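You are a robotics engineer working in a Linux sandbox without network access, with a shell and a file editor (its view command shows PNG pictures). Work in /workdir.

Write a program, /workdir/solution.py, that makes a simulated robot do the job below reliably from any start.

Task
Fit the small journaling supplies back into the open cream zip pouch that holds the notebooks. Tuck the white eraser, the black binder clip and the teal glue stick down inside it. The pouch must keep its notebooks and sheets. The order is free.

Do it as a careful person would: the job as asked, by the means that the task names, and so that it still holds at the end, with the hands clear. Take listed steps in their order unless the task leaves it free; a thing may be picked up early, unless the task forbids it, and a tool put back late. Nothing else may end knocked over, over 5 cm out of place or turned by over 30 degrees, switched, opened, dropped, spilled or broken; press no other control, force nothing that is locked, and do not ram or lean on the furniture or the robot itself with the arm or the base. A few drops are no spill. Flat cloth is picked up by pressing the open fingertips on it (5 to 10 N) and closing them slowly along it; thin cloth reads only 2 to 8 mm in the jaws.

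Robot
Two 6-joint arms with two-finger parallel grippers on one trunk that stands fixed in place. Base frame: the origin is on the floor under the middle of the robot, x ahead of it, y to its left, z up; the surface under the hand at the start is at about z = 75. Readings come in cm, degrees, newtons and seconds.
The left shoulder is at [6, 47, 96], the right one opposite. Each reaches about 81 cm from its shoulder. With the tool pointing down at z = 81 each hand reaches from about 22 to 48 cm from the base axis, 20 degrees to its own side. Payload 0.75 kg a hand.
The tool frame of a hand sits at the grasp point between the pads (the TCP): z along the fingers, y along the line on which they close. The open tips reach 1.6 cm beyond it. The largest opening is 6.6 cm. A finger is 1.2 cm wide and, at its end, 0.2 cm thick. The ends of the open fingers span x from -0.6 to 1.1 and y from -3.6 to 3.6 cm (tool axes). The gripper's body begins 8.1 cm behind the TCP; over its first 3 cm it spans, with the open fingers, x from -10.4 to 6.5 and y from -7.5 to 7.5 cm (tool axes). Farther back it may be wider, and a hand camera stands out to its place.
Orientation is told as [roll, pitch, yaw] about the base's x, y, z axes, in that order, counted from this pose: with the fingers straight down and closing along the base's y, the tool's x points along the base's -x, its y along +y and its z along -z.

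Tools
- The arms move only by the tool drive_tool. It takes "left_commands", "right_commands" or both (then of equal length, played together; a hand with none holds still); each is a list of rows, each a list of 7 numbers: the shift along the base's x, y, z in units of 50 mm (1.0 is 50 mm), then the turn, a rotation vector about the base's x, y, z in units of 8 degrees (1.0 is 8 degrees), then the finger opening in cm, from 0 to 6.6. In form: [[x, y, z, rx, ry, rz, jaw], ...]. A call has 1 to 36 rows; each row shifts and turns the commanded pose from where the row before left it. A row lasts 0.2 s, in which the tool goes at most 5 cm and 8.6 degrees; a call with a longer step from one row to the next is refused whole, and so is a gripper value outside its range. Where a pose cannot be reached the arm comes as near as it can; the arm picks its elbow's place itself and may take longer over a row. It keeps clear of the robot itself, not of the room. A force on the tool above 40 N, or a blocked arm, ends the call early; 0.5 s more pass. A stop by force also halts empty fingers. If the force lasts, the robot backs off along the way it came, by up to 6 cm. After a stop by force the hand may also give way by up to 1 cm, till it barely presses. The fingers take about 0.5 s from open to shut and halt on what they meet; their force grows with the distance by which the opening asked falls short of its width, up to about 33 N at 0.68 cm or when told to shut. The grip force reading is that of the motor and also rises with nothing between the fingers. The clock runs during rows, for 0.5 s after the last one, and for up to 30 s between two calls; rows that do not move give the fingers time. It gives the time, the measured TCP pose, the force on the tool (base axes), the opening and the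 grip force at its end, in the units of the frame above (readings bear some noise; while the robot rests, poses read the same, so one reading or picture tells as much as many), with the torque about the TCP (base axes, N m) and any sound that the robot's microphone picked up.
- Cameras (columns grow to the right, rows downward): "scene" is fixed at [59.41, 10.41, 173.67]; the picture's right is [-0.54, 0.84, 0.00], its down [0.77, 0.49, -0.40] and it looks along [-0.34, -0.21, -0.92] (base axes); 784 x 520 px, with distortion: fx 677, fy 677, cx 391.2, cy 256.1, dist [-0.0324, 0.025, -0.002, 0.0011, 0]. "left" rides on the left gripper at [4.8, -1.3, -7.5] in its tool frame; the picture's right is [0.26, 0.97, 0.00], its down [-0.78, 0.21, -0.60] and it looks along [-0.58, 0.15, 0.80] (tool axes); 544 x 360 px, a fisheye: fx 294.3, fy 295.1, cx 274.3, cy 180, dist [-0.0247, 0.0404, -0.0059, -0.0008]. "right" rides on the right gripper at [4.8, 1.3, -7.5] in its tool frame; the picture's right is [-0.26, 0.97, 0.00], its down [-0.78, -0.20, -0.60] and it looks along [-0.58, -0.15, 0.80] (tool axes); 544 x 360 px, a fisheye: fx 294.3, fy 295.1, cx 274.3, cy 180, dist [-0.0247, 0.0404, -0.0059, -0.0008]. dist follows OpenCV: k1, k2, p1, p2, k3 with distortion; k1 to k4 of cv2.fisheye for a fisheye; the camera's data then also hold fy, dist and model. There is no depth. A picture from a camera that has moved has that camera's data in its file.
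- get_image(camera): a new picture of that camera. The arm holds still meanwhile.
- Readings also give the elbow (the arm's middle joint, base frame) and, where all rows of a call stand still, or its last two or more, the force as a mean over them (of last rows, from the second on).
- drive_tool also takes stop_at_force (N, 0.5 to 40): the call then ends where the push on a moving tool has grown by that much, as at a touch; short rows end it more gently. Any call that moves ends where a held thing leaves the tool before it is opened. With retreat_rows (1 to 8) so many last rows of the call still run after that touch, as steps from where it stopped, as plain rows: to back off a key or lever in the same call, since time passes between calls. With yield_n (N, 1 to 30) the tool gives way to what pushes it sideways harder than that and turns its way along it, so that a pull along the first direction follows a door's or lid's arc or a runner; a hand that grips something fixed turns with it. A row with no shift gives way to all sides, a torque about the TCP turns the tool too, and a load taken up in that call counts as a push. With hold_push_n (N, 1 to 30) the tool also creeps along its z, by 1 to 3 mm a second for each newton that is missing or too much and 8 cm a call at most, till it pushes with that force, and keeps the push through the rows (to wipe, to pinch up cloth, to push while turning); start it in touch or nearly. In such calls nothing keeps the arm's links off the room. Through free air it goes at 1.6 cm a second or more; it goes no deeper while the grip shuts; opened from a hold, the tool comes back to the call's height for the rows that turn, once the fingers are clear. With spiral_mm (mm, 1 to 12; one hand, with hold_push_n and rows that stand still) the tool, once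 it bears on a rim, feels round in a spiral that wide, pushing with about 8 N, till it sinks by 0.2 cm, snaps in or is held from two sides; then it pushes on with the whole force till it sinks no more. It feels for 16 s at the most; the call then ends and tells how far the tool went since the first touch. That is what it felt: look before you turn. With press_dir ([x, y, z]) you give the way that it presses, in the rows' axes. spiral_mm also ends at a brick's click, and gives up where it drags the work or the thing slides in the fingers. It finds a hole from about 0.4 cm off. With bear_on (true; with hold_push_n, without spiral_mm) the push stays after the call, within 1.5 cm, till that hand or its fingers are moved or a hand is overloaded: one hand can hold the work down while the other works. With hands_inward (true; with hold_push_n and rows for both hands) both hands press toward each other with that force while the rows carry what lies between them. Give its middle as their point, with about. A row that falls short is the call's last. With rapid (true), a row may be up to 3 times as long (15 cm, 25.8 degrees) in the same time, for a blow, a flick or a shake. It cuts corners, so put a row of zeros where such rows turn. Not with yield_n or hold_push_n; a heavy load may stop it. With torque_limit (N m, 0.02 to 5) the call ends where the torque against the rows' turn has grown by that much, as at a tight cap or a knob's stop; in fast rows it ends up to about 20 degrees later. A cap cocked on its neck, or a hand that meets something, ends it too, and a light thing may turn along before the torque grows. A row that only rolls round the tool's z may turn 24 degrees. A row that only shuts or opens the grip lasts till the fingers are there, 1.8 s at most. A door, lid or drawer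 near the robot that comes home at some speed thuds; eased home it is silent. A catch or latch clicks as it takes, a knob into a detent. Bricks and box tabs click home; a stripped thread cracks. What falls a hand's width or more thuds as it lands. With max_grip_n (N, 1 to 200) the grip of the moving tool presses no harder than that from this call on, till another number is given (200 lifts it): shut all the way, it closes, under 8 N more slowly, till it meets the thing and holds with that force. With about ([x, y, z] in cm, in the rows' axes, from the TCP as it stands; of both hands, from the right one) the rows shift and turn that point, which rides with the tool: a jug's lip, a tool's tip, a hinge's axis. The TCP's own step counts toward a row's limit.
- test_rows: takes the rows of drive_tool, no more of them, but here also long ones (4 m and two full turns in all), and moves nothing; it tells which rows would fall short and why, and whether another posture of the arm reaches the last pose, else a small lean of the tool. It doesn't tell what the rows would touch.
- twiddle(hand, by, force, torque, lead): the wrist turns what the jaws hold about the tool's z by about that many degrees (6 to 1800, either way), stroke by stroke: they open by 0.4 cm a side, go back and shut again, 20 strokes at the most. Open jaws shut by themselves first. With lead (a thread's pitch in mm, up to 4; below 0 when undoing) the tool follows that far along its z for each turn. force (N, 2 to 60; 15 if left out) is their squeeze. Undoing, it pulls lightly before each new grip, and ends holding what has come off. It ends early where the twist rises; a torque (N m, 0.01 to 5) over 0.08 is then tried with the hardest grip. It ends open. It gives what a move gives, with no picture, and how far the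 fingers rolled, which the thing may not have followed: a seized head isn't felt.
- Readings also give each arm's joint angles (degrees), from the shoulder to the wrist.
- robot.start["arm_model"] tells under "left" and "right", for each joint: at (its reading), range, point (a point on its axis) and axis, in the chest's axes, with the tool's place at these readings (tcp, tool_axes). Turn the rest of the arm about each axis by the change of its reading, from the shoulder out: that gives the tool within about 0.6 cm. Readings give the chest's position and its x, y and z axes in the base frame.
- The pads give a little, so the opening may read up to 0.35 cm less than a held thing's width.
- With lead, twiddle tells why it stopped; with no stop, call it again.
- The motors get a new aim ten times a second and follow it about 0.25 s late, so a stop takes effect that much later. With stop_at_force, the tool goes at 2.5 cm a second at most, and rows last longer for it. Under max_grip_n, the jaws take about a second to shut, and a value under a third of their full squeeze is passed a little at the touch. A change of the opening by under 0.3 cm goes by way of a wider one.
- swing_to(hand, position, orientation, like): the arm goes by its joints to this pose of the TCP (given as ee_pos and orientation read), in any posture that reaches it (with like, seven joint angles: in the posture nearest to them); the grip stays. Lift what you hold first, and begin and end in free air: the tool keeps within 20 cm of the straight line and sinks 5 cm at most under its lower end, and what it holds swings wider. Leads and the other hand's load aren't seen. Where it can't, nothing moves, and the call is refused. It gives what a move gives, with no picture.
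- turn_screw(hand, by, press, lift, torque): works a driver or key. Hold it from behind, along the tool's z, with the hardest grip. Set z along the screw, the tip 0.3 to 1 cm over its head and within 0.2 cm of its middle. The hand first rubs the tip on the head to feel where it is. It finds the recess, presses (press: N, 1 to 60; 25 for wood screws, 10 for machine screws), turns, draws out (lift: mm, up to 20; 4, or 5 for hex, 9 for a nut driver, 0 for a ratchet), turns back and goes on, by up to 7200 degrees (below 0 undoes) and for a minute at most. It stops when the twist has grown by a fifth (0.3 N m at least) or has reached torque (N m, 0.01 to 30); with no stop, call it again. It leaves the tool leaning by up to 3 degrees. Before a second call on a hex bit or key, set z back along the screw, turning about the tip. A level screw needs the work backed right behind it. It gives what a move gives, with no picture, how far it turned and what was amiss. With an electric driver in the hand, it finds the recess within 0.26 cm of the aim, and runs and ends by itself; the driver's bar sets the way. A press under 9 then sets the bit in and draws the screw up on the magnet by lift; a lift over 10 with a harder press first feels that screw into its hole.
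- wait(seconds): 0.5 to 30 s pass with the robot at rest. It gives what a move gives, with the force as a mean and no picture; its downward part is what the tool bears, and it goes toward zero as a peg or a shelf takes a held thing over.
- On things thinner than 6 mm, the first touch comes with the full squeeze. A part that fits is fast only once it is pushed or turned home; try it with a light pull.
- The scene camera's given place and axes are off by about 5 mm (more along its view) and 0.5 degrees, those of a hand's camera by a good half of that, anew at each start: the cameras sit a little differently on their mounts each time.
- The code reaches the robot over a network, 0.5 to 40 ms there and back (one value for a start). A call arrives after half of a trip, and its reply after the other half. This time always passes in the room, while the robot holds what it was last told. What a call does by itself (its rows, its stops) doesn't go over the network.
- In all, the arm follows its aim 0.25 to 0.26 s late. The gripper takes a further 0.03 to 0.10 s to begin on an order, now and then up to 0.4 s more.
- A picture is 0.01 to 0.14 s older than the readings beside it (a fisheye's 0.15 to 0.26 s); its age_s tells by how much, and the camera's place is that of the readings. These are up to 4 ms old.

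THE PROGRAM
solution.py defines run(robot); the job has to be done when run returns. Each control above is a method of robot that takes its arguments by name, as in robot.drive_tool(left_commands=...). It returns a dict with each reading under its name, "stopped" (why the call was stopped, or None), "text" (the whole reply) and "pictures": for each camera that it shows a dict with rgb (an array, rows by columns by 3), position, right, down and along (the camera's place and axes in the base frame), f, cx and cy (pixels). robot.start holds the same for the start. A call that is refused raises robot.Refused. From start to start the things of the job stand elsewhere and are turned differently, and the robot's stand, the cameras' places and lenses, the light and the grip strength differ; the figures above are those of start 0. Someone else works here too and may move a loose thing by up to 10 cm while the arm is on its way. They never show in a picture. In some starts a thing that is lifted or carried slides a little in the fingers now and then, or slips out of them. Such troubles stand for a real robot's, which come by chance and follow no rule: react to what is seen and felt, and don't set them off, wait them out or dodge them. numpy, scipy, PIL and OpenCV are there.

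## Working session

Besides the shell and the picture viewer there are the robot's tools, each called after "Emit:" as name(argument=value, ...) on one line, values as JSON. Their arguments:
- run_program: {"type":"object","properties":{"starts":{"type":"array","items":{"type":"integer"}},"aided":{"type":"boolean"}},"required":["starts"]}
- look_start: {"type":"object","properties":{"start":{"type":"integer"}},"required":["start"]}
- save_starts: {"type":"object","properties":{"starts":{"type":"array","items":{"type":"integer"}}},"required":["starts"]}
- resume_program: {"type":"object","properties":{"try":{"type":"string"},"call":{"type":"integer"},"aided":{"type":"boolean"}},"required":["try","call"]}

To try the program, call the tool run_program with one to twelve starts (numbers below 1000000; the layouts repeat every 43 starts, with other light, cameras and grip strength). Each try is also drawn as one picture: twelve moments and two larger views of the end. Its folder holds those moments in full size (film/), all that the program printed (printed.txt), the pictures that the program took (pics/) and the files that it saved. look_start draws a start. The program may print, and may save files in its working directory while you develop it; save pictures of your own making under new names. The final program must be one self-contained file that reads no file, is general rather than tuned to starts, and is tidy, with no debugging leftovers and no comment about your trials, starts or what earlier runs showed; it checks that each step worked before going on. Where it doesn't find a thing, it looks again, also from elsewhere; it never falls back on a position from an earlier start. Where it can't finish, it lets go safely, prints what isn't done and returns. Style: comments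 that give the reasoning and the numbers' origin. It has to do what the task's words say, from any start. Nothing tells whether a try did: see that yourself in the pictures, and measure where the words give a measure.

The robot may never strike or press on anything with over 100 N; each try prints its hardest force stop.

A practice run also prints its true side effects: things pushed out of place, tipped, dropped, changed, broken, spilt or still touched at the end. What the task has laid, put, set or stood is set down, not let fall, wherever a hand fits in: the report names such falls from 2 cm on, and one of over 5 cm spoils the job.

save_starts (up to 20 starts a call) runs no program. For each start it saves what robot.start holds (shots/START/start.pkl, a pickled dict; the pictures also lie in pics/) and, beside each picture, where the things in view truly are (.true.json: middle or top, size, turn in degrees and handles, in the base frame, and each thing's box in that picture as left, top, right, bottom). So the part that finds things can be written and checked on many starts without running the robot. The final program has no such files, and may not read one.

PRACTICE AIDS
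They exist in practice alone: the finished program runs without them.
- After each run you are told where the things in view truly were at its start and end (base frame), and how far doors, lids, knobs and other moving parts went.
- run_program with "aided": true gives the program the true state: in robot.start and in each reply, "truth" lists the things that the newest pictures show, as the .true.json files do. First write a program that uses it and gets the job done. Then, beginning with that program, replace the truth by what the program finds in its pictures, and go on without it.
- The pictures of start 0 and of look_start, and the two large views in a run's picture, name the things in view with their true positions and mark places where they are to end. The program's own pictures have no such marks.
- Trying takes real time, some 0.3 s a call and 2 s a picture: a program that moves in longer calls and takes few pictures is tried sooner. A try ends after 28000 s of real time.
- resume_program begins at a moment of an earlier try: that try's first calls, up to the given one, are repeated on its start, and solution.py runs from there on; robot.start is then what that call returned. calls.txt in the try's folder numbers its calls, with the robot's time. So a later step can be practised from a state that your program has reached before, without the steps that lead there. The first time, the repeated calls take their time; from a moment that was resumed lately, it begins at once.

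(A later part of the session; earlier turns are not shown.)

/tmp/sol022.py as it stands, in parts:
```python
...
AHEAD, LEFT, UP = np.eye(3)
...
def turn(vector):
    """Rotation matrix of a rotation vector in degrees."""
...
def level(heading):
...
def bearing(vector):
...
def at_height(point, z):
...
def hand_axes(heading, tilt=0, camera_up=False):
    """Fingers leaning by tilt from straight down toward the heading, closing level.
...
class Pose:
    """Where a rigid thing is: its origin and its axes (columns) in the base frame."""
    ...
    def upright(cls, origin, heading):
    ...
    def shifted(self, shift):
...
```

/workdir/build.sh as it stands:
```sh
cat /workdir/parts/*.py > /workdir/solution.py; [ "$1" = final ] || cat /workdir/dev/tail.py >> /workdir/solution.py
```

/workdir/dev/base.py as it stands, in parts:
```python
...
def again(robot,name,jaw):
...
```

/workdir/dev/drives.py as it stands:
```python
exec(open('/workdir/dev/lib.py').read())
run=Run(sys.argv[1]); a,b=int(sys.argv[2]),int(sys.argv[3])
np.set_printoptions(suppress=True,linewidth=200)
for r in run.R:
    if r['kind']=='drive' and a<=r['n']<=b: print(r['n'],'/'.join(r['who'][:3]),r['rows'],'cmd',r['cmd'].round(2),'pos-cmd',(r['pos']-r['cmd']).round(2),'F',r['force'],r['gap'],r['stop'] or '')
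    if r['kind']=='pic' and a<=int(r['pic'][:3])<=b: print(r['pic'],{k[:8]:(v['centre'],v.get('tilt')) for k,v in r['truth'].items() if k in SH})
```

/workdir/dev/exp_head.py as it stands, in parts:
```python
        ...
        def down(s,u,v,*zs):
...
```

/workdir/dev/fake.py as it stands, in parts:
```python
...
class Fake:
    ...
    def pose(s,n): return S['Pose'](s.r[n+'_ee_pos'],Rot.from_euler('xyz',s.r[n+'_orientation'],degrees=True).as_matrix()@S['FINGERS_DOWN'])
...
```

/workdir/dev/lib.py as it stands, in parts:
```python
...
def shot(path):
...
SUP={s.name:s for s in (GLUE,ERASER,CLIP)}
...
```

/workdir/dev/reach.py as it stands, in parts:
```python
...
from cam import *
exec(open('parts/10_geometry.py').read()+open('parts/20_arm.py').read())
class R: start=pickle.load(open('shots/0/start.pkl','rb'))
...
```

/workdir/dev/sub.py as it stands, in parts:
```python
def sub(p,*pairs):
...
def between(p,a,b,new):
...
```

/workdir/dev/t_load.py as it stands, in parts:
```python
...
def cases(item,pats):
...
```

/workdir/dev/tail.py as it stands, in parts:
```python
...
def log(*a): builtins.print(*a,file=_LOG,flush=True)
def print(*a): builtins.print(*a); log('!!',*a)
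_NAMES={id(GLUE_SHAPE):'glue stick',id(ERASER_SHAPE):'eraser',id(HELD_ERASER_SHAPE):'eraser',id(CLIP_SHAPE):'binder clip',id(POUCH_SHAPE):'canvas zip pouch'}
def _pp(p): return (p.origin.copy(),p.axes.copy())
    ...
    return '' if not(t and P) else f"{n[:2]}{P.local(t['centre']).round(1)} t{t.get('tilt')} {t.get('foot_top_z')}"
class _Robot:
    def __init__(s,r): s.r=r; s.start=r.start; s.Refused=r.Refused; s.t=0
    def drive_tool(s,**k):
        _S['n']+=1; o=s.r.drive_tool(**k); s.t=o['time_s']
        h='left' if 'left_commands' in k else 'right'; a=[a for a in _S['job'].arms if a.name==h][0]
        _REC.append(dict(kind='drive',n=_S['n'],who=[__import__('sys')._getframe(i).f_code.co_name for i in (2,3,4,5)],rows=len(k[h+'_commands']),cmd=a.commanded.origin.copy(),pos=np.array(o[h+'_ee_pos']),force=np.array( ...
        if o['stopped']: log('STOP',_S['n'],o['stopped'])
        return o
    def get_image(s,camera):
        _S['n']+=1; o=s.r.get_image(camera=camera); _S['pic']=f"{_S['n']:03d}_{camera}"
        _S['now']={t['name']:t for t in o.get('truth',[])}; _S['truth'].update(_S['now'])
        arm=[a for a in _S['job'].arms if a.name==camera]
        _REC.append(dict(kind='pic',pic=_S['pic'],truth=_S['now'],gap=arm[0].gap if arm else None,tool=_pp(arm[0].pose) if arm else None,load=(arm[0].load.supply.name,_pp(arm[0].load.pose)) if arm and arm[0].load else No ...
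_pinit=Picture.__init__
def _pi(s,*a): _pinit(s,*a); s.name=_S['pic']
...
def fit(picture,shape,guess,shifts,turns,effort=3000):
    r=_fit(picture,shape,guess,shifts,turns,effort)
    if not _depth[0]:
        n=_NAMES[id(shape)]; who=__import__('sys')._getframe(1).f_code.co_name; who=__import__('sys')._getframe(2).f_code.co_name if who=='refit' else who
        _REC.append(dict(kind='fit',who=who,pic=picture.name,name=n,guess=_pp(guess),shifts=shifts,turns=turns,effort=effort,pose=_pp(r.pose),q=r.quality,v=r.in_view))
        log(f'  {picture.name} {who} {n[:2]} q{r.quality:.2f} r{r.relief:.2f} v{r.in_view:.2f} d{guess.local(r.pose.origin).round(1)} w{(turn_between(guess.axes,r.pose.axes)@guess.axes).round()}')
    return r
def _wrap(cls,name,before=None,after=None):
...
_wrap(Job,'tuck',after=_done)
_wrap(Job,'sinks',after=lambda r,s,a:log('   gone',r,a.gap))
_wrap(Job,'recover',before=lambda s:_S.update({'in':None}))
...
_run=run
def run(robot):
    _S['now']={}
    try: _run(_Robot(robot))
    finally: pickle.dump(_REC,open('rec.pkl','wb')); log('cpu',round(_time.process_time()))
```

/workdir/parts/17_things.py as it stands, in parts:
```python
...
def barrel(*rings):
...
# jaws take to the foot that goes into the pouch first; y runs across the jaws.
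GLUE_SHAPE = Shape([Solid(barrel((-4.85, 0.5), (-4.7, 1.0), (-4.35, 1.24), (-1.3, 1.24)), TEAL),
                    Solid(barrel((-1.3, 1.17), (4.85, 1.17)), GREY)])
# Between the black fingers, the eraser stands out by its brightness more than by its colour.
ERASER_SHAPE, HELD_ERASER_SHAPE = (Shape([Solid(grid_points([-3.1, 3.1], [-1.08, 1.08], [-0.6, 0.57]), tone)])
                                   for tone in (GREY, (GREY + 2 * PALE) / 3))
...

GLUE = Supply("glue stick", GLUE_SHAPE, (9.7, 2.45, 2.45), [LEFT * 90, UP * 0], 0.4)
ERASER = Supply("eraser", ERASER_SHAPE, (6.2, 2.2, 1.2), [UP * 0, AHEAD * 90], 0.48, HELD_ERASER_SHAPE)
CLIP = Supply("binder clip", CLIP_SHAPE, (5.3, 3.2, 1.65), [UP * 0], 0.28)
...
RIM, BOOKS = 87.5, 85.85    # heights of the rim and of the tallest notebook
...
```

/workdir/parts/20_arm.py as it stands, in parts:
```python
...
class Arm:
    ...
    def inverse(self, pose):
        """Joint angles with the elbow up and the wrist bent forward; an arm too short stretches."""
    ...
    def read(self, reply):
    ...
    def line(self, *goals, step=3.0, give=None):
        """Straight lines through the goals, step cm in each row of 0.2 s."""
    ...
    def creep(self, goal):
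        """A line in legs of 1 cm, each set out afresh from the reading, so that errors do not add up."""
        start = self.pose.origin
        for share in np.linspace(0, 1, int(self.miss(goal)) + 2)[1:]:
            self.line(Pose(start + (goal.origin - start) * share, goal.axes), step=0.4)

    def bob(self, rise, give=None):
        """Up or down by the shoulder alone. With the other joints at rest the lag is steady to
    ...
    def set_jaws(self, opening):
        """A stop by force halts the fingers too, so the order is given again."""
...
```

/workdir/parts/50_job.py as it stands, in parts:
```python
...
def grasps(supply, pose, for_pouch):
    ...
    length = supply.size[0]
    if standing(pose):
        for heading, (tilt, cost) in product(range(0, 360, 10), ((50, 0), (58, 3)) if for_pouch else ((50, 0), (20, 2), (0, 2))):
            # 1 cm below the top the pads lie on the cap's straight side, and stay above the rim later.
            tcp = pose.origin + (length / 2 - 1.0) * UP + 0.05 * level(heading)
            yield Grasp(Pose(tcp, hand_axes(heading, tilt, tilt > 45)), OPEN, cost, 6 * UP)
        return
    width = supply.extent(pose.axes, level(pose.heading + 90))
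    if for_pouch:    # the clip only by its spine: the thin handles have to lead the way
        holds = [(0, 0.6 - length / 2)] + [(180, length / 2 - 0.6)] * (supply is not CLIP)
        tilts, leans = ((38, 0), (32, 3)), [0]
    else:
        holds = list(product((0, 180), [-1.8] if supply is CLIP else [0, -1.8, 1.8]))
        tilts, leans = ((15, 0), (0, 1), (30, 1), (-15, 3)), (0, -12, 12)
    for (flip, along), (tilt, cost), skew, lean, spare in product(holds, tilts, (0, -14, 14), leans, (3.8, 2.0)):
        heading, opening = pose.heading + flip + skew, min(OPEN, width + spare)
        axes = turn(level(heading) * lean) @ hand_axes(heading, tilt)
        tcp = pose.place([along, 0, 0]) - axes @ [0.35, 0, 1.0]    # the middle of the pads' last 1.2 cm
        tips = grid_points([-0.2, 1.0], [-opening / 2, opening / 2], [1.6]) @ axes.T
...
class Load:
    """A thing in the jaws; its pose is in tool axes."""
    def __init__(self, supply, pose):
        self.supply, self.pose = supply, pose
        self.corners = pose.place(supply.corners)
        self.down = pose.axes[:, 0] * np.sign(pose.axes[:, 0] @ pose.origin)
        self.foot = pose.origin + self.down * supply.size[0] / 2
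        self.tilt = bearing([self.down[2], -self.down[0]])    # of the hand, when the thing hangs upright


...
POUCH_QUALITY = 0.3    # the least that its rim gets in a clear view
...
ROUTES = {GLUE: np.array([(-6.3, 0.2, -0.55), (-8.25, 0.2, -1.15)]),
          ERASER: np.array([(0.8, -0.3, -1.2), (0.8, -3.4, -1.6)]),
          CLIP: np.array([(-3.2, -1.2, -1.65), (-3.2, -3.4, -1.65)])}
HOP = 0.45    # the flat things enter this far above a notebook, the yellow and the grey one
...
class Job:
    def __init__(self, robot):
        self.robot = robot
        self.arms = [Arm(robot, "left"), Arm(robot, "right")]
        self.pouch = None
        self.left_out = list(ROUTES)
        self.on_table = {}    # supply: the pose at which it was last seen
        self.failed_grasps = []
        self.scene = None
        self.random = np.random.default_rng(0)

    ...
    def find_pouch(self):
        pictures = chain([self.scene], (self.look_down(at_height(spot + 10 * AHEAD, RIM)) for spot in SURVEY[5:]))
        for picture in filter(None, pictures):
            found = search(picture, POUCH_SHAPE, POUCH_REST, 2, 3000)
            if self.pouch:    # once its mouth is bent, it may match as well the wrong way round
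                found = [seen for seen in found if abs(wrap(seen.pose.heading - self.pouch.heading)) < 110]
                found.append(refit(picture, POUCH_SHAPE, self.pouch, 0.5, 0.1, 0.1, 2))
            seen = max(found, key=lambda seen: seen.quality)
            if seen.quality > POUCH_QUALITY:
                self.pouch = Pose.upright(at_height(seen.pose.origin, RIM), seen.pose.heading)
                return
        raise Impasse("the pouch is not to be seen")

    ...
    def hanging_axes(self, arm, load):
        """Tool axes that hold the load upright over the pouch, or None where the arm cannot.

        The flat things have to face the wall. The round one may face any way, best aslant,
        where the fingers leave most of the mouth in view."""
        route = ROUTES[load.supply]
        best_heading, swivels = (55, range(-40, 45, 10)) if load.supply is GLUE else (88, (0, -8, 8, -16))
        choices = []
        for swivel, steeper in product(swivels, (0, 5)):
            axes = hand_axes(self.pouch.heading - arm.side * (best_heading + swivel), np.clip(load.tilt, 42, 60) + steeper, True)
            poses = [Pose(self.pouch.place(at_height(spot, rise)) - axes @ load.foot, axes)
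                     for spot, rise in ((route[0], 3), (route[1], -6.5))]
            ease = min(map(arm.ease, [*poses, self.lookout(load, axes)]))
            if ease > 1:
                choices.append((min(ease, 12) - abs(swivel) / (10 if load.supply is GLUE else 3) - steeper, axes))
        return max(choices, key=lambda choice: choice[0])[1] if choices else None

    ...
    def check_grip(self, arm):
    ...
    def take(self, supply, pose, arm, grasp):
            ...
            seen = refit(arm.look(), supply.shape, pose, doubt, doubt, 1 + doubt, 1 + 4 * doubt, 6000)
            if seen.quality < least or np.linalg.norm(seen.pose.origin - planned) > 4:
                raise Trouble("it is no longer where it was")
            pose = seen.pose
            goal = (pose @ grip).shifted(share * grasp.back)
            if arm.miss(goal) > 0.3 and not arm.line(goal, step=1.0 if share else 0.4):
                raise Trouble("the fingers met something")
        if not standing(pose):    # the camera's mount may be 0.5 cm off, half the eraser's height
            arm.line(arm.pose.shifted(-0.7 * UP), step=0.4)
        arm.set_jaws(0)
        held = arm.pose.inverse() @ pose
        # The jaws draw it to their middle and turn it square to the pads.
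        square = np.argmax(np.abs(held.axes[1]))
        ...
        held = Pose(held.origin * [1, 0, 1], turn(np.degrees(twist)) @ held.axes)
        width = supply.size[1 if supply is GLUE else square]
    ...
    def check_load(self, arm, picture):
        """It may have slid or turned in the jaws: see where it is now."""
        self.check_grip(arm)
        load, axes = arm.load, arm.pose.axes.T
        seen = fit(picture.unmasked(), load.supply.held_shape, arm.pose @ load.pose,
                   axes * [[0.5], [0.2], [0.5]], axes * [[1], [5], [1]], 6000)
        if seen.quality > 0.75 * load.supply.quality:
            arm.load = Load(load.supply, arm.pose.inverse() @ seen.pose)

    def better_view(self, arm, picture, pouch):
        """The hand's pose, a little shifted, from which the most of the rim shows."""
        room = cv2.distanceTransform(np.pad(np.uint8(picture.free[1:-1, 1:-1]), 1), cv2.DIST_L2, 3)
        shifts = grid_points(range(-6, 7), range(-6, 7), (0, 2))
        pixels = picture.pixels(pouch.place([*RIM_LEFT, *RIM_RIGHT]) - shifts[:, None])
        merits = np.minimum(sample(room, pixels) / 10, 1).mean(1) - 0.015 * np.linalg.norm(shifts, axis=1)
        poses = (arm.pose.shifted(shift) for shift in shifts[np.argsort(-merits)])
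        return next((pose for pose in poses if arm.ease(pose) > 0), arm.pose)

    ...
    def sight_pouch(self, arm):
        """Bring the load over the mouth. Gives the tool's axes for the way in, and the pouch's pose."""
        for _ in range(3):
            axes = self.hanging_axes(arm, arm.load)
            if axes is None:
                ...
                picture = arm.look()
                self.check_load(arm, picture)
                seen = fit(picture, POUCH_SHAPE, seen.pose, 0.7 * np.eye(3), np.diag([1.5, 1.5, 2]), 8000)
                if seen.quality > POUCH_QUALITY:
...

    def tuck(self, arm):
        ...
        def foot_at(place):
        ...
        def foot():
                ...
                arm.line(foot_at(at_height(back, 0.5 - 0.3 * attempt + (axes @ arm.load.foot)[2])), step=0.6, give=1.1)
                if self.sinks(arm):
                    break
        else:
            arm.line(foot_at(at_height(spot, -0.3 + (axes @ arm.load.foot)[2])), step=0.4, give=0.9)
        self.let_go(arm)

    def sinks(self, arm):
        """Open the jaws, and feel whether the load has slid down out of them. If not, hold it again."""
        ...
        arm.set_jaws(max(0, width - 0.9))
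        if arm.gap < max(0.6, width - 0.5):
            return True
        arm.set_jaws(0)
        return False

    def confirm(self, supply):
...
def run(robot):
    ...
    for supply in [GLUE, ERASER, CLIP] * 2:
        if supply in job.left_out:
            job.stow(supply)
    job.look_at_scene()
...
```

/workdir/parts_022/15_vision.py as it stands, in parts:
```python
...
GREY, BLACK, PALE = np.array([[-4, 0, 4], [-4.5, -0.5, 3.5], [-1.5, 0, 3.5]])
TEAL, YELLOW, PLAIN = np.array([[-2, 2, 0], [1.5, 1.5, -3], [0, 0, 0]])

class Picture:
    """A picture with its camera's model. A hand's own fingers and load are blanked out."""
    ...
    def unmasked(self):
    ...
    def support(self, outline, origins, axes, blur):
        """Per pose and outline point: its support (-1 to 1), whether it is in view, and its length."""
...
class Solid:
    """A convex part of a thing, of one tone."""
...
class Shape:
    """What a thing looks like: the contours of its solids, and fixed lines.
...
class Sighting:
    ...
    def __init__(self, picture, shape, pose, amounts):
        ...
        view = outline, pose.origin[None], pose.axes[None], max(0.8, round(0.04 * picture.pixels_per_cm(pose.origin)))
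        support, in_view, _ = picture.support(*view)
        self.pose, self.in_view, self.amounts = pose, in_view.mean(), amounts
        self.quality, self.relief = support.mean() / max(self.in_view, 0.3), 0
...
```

View /workdir/view/m.png

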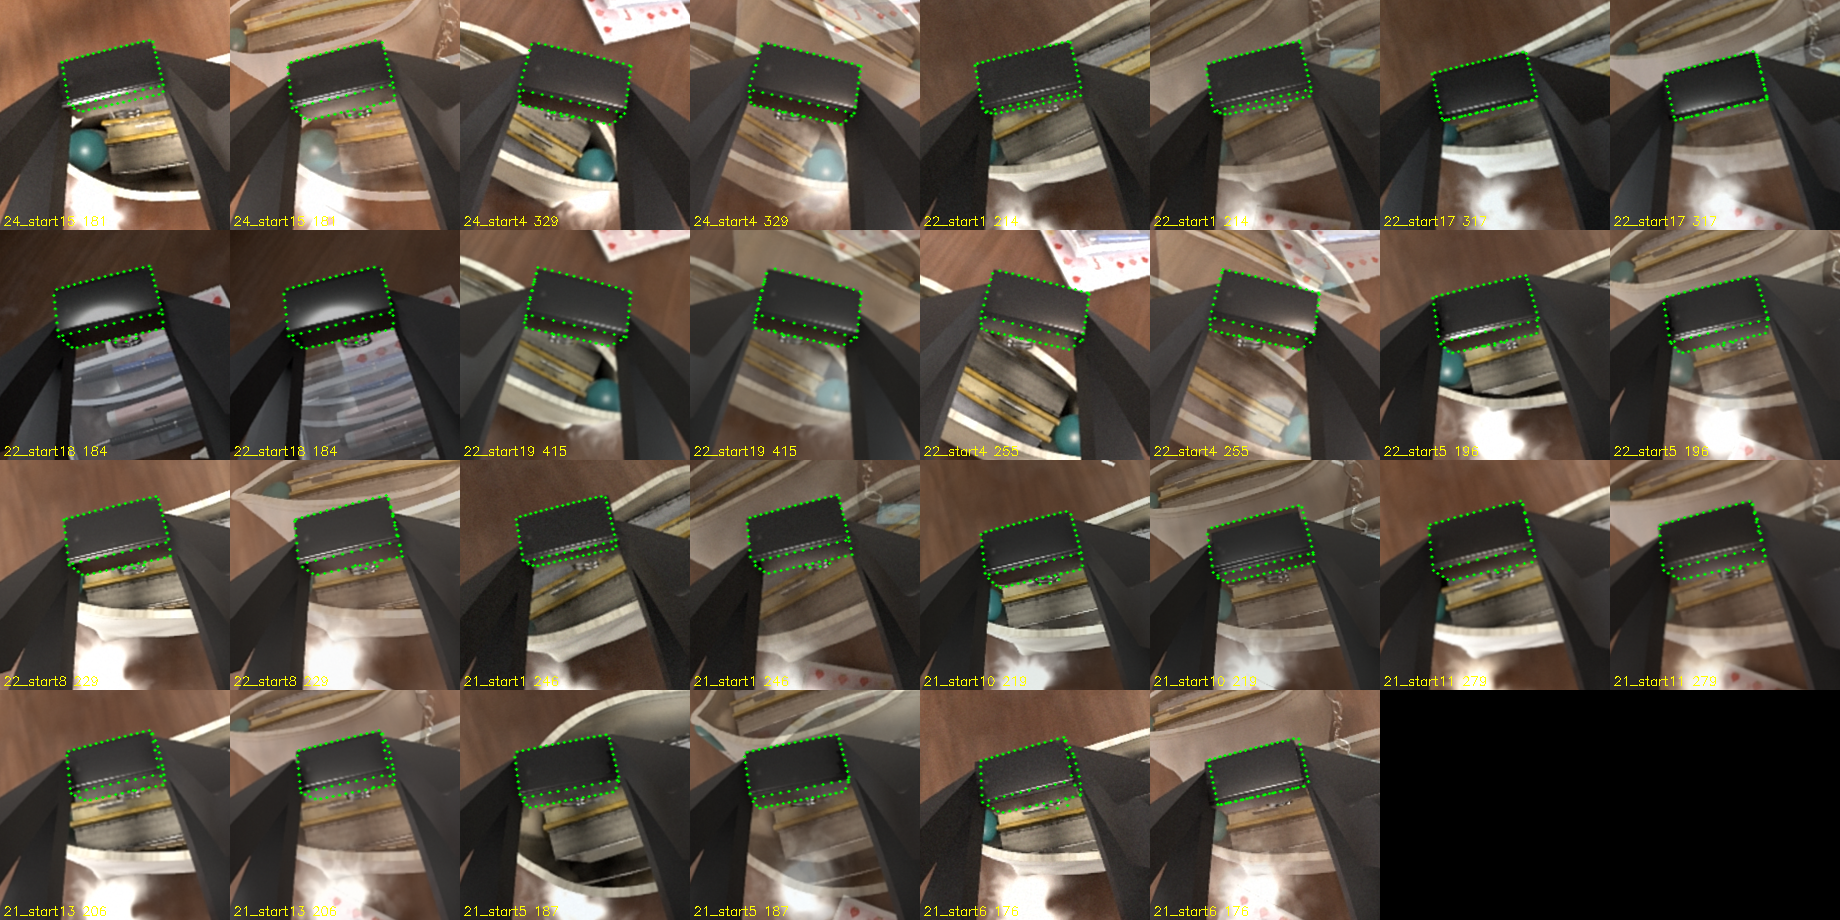

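```bash
cd /workdir && python dev/tuckpics.py bi 3 024_start4 024_start15 022_start1 022_start8; python dev/drives.py 024_start4 362 385 | cut -c1-200
```

```text
362 follow/bob/g 1 cmd [53.19 -7.64 91.39] pos-cmd [ 0.07  0.29 -0.59] F [-11.5  10.6   3.1] 3.07 
363 follow/bob/g 1 cmd [53.18 -7.63 91.22] pos-cmd [ 0.06  0.29 -0.73] F [ 9.7 -5.9  3.3] 3.07 
364 follow/bob/g 1 cmd [53.17 -7.62 91.04] pos-cmd [ 0.12  0.35 -0.57] F [ 3.3 -2.2  2.8] 3.07 
365 follow/bob/g 1 cmd [53.16 -7.61 90.86] pos-cmd [ 0.04  0.3  -0.67] F [-20.8  17.8   1.5] 3.07 
366 follow/bob/g 1 cmd [53.14 -7.6  90.68] pos-cmd [ 0.04  0.29 -0.53] F [ 8.3 -5.   3.1] 3.07 
367 follow/bob/g 1 cmd [53.13 -7.58 90.51] pos-cmd [ 0.02  0.27 -0.4 ] F [-13.5  11.5   2.7] 3.07 
368 follow/bob/g 1 cmd [53.11 -7.57 90.33] pos-cmd [ 0.04  0.26 -0.44] F [-8.3  7.9  4.2] 3.07 
369 follow/bob/g 1 cmd [53.1  -7.56 90.15] pos-cmd [ 0.02  0.25 -0.63] F [ 9.3 -6.2  3.5] 3.07 
370 follow/bob/g 1 cmd [53.1  -7.56 90.15] pos-cmd [ 0.01  0.24 -0.67] F [-7.5  8.3  2.6] 3.07 
371_left {'glue sti': ([48.9, -4.6, 81.1], 5), 'canvas z': ([57.0, -5.8, 80.6], None), 'eraser': ([57.8, -8.7, 78.7], 90), 'binder c': ([52.8, -8.5, 86.9], 82)}
372 follow/line/g 1 cmd [53.14 -7.55 89.51] pos-cmd [-0.04  0.18 -0.44] F [-9.6  9.8  4.3] 3.07 
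373 follow/line/g 1 cmd [53.18 -7.56 89.18] pos-cmd [-0.01  0.1  -0.1 ] F [ 5.2 -3.7  5.3] 3.07 
374 follow/line/g 1 cmd [53.23 -7.56 88.85] pos-cmd [-0.06  0.07 -0.03] F [ 4.9 -4.4  5.5] 3.07 
375 follow/line/g 1 cmd [53.27 -7.57 88.52] pos-cmd [-0.07  0.15 -0.79] F [ 13.1 -11.1   3. ] 3.07 
376 follow/line/g 1 cmd [53.32 -7.57 88.19] pos-cmd [-0.08  0.14 -0.45] F [ 1.3 -0.6  3.9] 3.07 
377 follow/line/g 1 cmd [53.32 -7.57 88.19] pos-cmd [-0.09  0.14 -0.46] F [1.1 0.1 4.2] 3.07 
378_left {'glue sti': ([48.9, -5.0, 80.9], 10), 'canvas z': ([57.0, -5.9, 80.5], None), 'eraser': ([57.9, -8.7, 78.6], 90), 'binder c': ([52.9, -8.7, 85.2], 83)}
379 <genexpr>/set_jaws/let_go 1 cmd [53.32 -7.57 88.19] pos-cmd [-0.12  0.1  -0.45] F [0.1 0.4 4. ] 4.0 
380 follow/line/g 9 cmd [53.01 -5.28 98.26] pos-cmd [-0.13  0.04 -3.63] F [-2.6  0.1 -7.8] 3.97 
381_left {'glue sti': ([48.9, -4.9, 80.9], 10), 'canvas z': ([57.0, -5.8, 80.6], None), 'eraser': ([57.8, -8.7, 78.6], 90), 'binder c': ([52.7, -7.9, 85.4], 88)}
382 follow/swing/park 28 cmd [  2.8  28.4 108.8] pos-cmd [ 0.   -0.3   0.23] F [  0.4 -10.2   4.3] 6.57 
383_scene {'glue sti': ([48.9, -4.9, 80.9], 10), 'canvas z': ([57.0, -5.8, 80.6], None), 'eraser': ([57.8, -8.7, 78.6], 90), 'binder c': ([52.7, -7.9, 85.4], 88)}
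384 follow/swing/park 2 cmd [  2.66  28.28 106.47] pos-cmd [ 0.15 -0.05  0.37] F [ 0.5 -9.4  7. ] 6.57 
385 follow/swing/travel 16 cmd [ 50.54 -16.48  90.54] pos-cmd [-0.64 -0.14  0.28] F [-18.6 -12.9  -1.7] 6.57 
```

View /workdir/view/m.png

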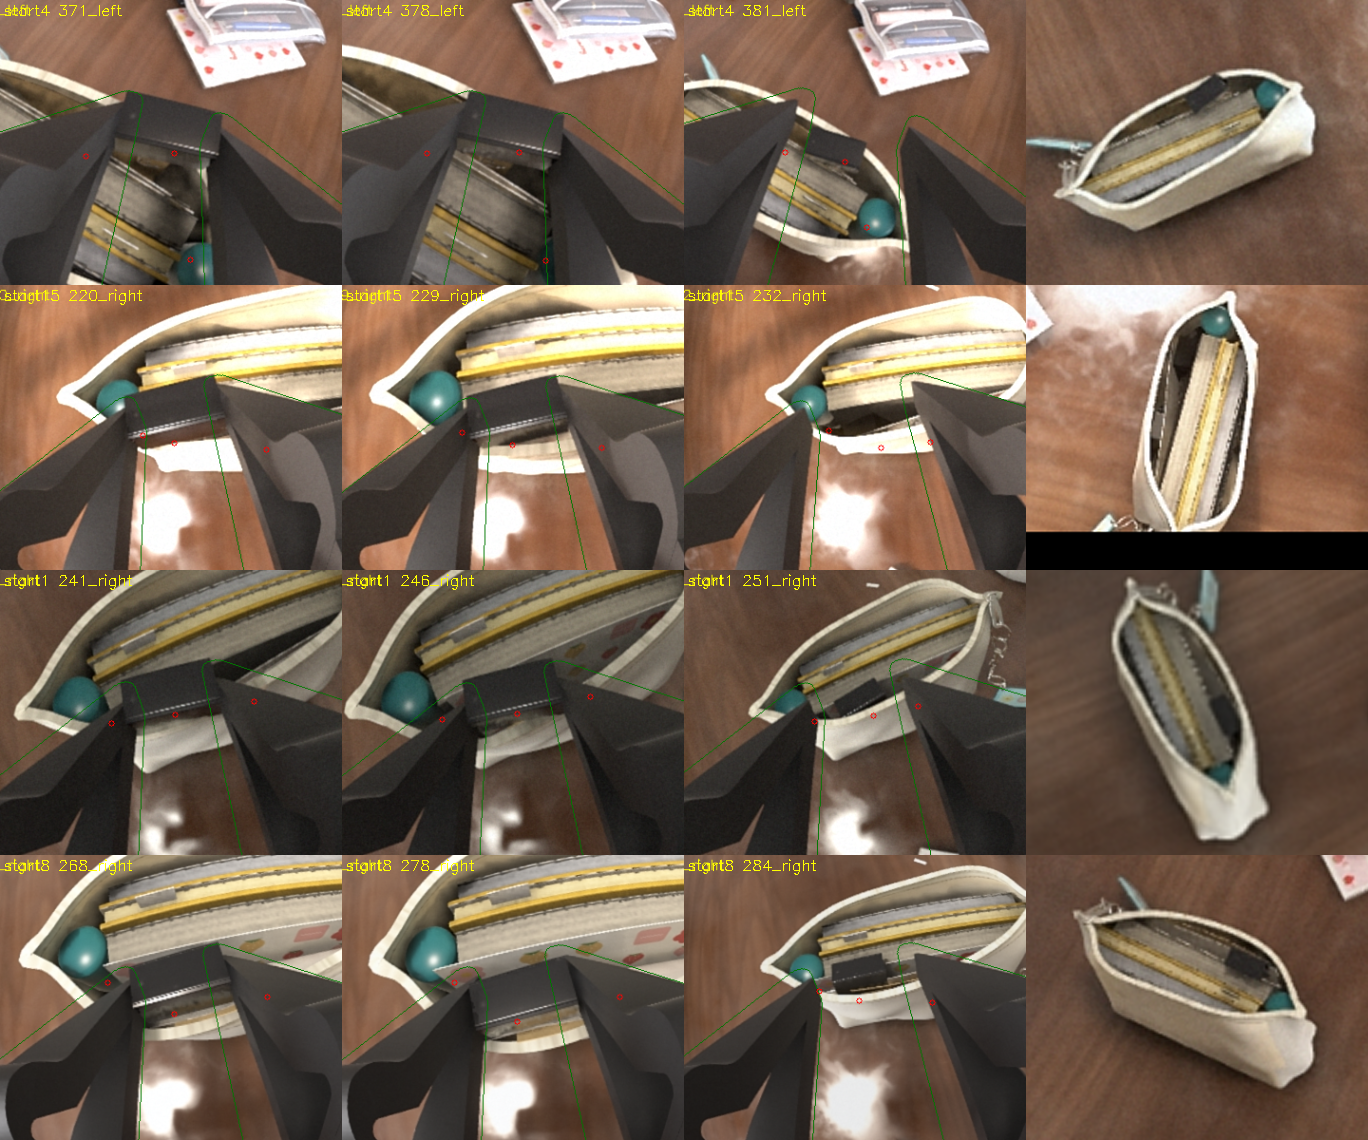

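```bash
cd /workdir && cp -r parts parts_024 && python - <<'E'
exec(open('/workdir/dev/sub.py').read())
sub('parts/15_vision.py',
("""TEAL, YELLOW, PLAIN = np.array([[-2, 2, 0], [1.5, 1.5, -3], [0, 0, 0]])""",
 """TEAL, YELLOW, WHITE, PLAIN = np.array([[-2, 2, 0], [1.5, 1.5, -3], [0.5, 0, 2.5], [0, 0, 0]])"""),
("""        support, in_view, _ = picture.support(*view)
        self.pose, self.in_view, self.amounts = pose, in_view.mean(), amounts""",
 """        support, in_view, length = picture.support(*view)
        self.pose, self.in_view, self.length = pose, in_view.mean(), length.sum()"""))
sub('parts/17_things.py',
("""GLUE_SHAPE = Shape([Solid(barrel((-4.85, 0.5), (-4.7, 1.0), (-4.35, 1.24), (-1.3, 1.24)), TEAL),
                    Solid(barrel((-1.3, 1.17), (4.85, 1.17)), GREY)])
# Between the black fingers, the eraser stands out by its brightness more than by its colour.
""","""# Between the black fingers, a white thing stands out by its brightness more than by its colour.
GLUE_SHAPE, HELD_GLUE_SHAPE = (Shape([Solid(barrel((-4.85, 0.5), (-4.7, 1.0), (-4.35, 1.24), (-1.3, 1.24)), TEAL),
                                      Solid(barrel((-1.3, 1.17), (4.85, 1.17)), tone)]) for tone in (GREY, WHITE))
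"""),
("[LEFT * 90, UP * 0], 0.4)","[LEFT * 90, UP * 0], 0.4, HELD_GLUE_SHAPE)"))
sub('parts/20_arm.py',
("""            self.line(Pose(start + (goal.origin - start) * share, goal.axes), step=0.4)
""","""            leg = Pose(start + (goal.origin - start) * share, goal.axes)
            if not self.line(leg, step=0.4):    # in a stretched arm, friction alone can read as 40 N
                self.line(leg, step=0.25)
"""))
sub('parts/50_job.py',
("""    if for_pouch:    # the clip only by its spine: the thin handles have to lead the way
        holds = [(0, 0.6 - length / 2)] + [(180, length / 2 - 0.6)] * (supply is not CLIP)
""","""    if for_pouch:    # the glue stick by its cap, past the rounded end; the clip by its spine, so the thin handles lead
        end = length / 2 - (1.2 if supply is GLUE else 0.6)
        holds = [(0, -end)] + [(180, end)] * (supply is ERASER)
"""),
("""        self.tilt = bearing([self.down[2], -self.down[0]])    # of the hand, when the thing hangs upright
""","""        # How the hand has to tilt, and to lean sideways, for the thing to hang upright.
        self.tilt, self.lean = bearing([self.down[2], -self.down[0]]), np.degrees(np.arcsin(self.down[1]))
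"""),
("""          ERASER: np.array([(0.8, -0.3, -1.2), (0.8, -3.4, -1.6)]),
          CLIP: np.array([(-3.2, -1.2, -1.65), (-3.2, -3.4, -1.65)])}""",
 """          ERASER: np.array([(2.2, -0.3, -1.2), (2.2, -3.3, -1.6)]),
          CLIP: np.array([(-1.2, -1.2, -1.65), (-1.2, -3.4, -1.65)])}"""),
("""        self.pouch = None
        self.left_out""","""        self.pouch, self.pouch_missing = None, False
        self.left_out"""),
("""            if seen.quality > POUCH_QUALITY:
                self.pouch = Pose.upright(at_height(seen.pose.origin, RIM), seen.pose.heading)
                return
""","""            self.pouch_missing = seen.quality < POUCH_QUALITY
            if not self.pouch_missing:
                self.pouch = Pose.upright(at_height(seen.pose.origin, RIM), seen.pose.heading)
                return
"""),
("""            axes = hand_axes(self.pouch.heading - arm.side * (best_heading + swivel), np.clip(load.tilt, 42, 60) + steeper, True)
""","""            heading = self.pouch.heading - arm.side * (best_heading + swivel)
            axes = turn(level(heading) * load.lean) @ hand_axes(heading, np.clip(load.tilt, 42, 60) + steeper, True)
"""),
("""            arm.line(arm.pose.shifted(-0.7 * UP), step=0.4)
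""","""            arm.bob(-0.8, give=0.3)
"""),
("""                self.check_load(arm, picture)
                seen = fit(""","""                assumed = arm.load.down
                self.check_load(arm, picture)
                if arm.load.down @ assumed < np.cos(np.radians(7)) and attempt == 0:
                    continue
                seen = fit("""),
("""        for _ in range(3):
            axes = self.hanging_axes(arm, arm.load)""","""        for attempt in range(4):
            axes = self.hanging_axes(arm, arm.load)"""),
("""            arm.line(foot_at(at_height(spot, -0.3 + (axes @ arm.load.foot)[2])), step=0.4, give=0.9)
""","""            arm.line(foot_at(at_height(spot, -0.5 + (axes @ arm.load.foot)[2])), step=0.4, give=0.9)
            if not self.sinks(arm):
                self.poke(arm)
"""),
("""                if self.sinks(arm):
                    break
""","""                if self.sinks(arm):
                    break
                arm.set_jaws(0)
"""),
("""        \"\"\"Open the jaws, and feel whether the load has slid down out of them. If not, hold it again.\"\"\"""",
 """        \"\"\"Open the jaws, and feel whether the load has slid down out of them.\"\"\""""),
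("""        if arm.gap < max(0.6, width - 0.5):
            return True
        arm.set_jaws(0)
        return False
""","""        return arm.gap < max(0.6, width - 0.5)

    def poke(self, arm):
        \"\"\"Push a thing that the rim has caught on down, with the fingertips on its top.\"\"\"
        arm.set_jaws(arm.gap + 0.9)
        arm.bob(3)
        arm.set_jaws(0.8)
        arm.bob(-3, give=0.8)
"""),
("""        if supply in job.left_out:
""","""        if supply in job.left_out and not job.pouch_missing:
"""))
between('parts/50_job.py','''        """It may have slid or turned in the jaws''','    def better_view','''        """It may have slid or turned in the jaws: see where it is now.

        It shows nearly end on, so a fit from one start may lose its far end behind the near one.
        Of the glossy clip too little shows to tell a turn; between the flat pads it hardly turns."""
        self.check_grip(arm)
        load, supply, axes, picture = arm.load, arm.load.supply, arm.pose.axes.T, picture.unmasked()
        swings = [(0, 0)] if supply is CLIP else product((0, -10, 10), (0, -8, 8) if supply is GLUE else [0])
        guesses = [Pose(np.zeros(3), turn(LEFT * tilt + np.cross(load.down, LEFT) * lean)) @ load.pose for tilt, lean in swings]
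        doubts = axes * [[0.4], [0.2], [0.4]], axes * {GLUE: [[2], [3], [2]], ERASER: [[1], [3], [1]], CLIP: 1}[supply]
        seen = max((fit(picture, supply.held_shape, arm.pose @ guess, *doubts, 2000) for guess in guesses),
                   key=lambda seen: (seen.quality - 0.7 * supply.quality) * seen.length)
        if seen.quality > 0.75 * supply.quality:
            arm.load = Load(supply, arm.pose.inverse() @ seen.pose)

''')
sub('dev/tail.py',
("_NAMES={id(GLUE_SHAPE):'glue stick',","_NAMES={id(GLUE_SHAPE):'glue stick',id(HELD_GLUE_SHAPE):'glue stick',"),
("""        _S['now']={t['name']:t for t in o.get('truth',[])}; _S['truth'].update(_S['now'])
""","""        _S['now']={t['name']:t for t in o.get('truth',[])}; _S['truth'].update(_S['now'])
        if _S['now'].get('canvas zip pouch',{}).get('centre',[0,0,99])[2]<79: _S['tipped']=_S.get('tipped',0)+1
        if _S.get('tipped',0)>1: log('!! TIPPED'); raise _Tipped
"""),
("class _Robot:","class _Tipped(Exception): pass\nclass _Robot:"),
("""    try: _run(_Robot(robot))
""","""    try: _run(_Robot(robot))
    except _Tipped: print('pouch tipped')
"""),
("""        log(f'  {picture.name} {who}""","""        if who!='<genexpr>': log(f'  {picture.name} {who}"""),
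("_wrap(Job,'sinks',","""_wrap(Job,'check_load',after=lambda r,s,a,p:log(f'  {p.name} check_load foot{a.load.foot.round(1)} tilt{a.load.tilt:.0f} lean{a.load.lean:.0f}'))
_wrap(Job,'poke',before=lambda s,a:log('   sink poke'))
_wrap(Job,'sinks',"""))
E
grep -n "amounts" parts/*.py dev/*.py | cut -c1-140; sh build.sh; python - <<'E'
exec(open('/workdir/dev/t_load.py').read().split("if __name__")[0])
class A: pass
j=Job.__new__(Job)
for it in ('gl','er','bi'):
  for run,g in cases(it,['024','022']):
    r=run.pics[g[0]]; a=A(); a.load=Load(SUP[r['load'][0]],Pose(*r['load'][1])); a.pose=Pose(*run.pics[g[-1]]['tool']); a.gap=2; o=a.load
    t=time.process_time(); j.check_load(a,Picture(shot(run.pics[g[-1]]['path']))); L=a.load
    print(it,run.name,o.foot,L.foot,round(L.tilt),round(L.lean),round(np.degrees(np.arccos(min(1,L.down@o.down)))),round(time.process_time()-t,1))
E
```

```text
parts/15_vision.py:131:    def bent(self, outline, amounts):
parts/15_vision.py:133:        return points + sum(amount[:, None, None] * bend(points) for amount, bend in zip(amounts.T, self.bends)), ste
parts/15_vision.py:155:    def __init__(self, picture, shape, pose, amounts):
parts/15_vision.py:156:        outline = shape.bent(shape.outline(pose.local(picture.camera.origin), 160), amounts[None])
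dev/t_look.py:34:    im=np.uint8(P.rgb[...,::-1]).copy(); pts=POUCH_SHAPE.bent(POUCH_SHAPE.outline(seen.pose.local(P.camera.origin),160),see
dev/t_look.py:37:    return dict(n=n,k=k,name=sup.name,err=bc-tc,q=seen.quality,s=score(seen),v=seen.in_view,am=seen.amounts,moved=moved,im=
gl 024_start15 [-6.4 -0.   5.6] [-6.6 -0.1  5.5] 51 0 1 0.6
gl 024_start18 [-6.4 -0.   5.5] [-6.3  0.   5.5] 49 3 3 0.6
gl 024_start18 [-7.1 -0.   6. ] [-7.  -1.1  6.4] 51 -5 4 0.6
gl 024_start4 [-6.9  0.   5.5] [-7.1  0.4  5.5] 51 4 4 0.6
gl 024_start4 [-7.2  0.   6. ] [-7.1 -0.4  6.1] 52 -3 3 0.6
gl 022_start1 [-6.9 -0.   5.4] [-7.   0.   5.4] 50 0 1 0.6
gl 022_start15 [-6.8  0.   5.8] [-7.   0.3  5.6] 50 3 3 0.6
gl 022_start17 [-6.6 -0.   5.6] [-6.5 -0.2  5.7] 49 -2 2 0.6
gl 022_start18 [-6.7 -0.   5.5] [-7.3 -0.6  4.3] 59 -2 10 0.6
gl 022_start18 [-6.5 -0.1  5.4] [-7.5 -1.1  4.1] 62 -5 13 0.6
gl 022_start19 [-6.4 -0.   5.8] [-6.4 -0.2  5.9] 49 -1 1 0.6
gl 022_start4 [-6.9 -0.   5.4] [-7.   0.2  5.3] 50 3 3 0.6
gl 022_start5 [-6.8  0.   5.6] [-6.7  0.   5.7] 50 1 1 0.6
gl 022_start8 [-6.7 -0.   5.8] [-6.7  0.   5.7] 50 1 1 0.6
er 024_start15 [-3.8 -0.   4.3] [-3.7  0.1  5.5] 47 0 5 0.3
er 024_start4 [-3.9 -0.   4.3] [-4.1 -0.   4.3] 54 -1 2 0.3
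er 022_start1 [-3.8  0.   4.6] [-3.9 -0.   4.9] 52 -1 1 0.3
er 022_start15 [-4.  -0.   4.9] [-3.5  0.1  5.5] 43 1 9 0.3
er 022_start17 [-4.  -0.   4.7] [-4.2 -0.3  5.2] 54 -1 2 0.3
er 022_start19 [-3.9 -0.   4.9] [-4.6  0.   5.2] 56 0 4 0.3
er 022_start5 [-3.5 -0.   4.7] [-3.7 -0.2  5.6] 49 0 4 0.3
er 022_start8 [-4.  -0.   4.8] [-4.7  0.3  5.6] 53 1 1 0.3
bi 024_start15 [-3.3  0.   4. ] [-3.1  0.1  4. ] 51 0 1 0.2
bi 024_start4 [-3.3 -0.   3.6] [-3.  -0.2  3.7] 51 0 1 0.2
bi 022_start1 [-3.1 -0.   4.1] [-3.   0.   4.1] 50 0 0 0.2
bi 022_start17 [-3.3  0.   4. ] [-3.5 -0.2  4.5] 50 0 2 0.2
bi 022_start18 [-2.9  0.   3.9] [-2.8  0.   3.9] 50 -1 1 0.2
bi 022_start19 [-3.1  0.   4.2] [-2.9 -0.1  4.3] 48 1 1 0.2
bi 022_start4 [-3.4 -0.   3.9] [-3.  -0.3  4. ] 50 0 2 0.2
bi 022_start5 [-3.3  0.   4.1] [-3.2 -0.1  4.3] 50 0 1 0.2
bi 022_start8 [-3.  -0.   4.2] [-2.9  0.4  4.2] 49 1 1 0.2
```

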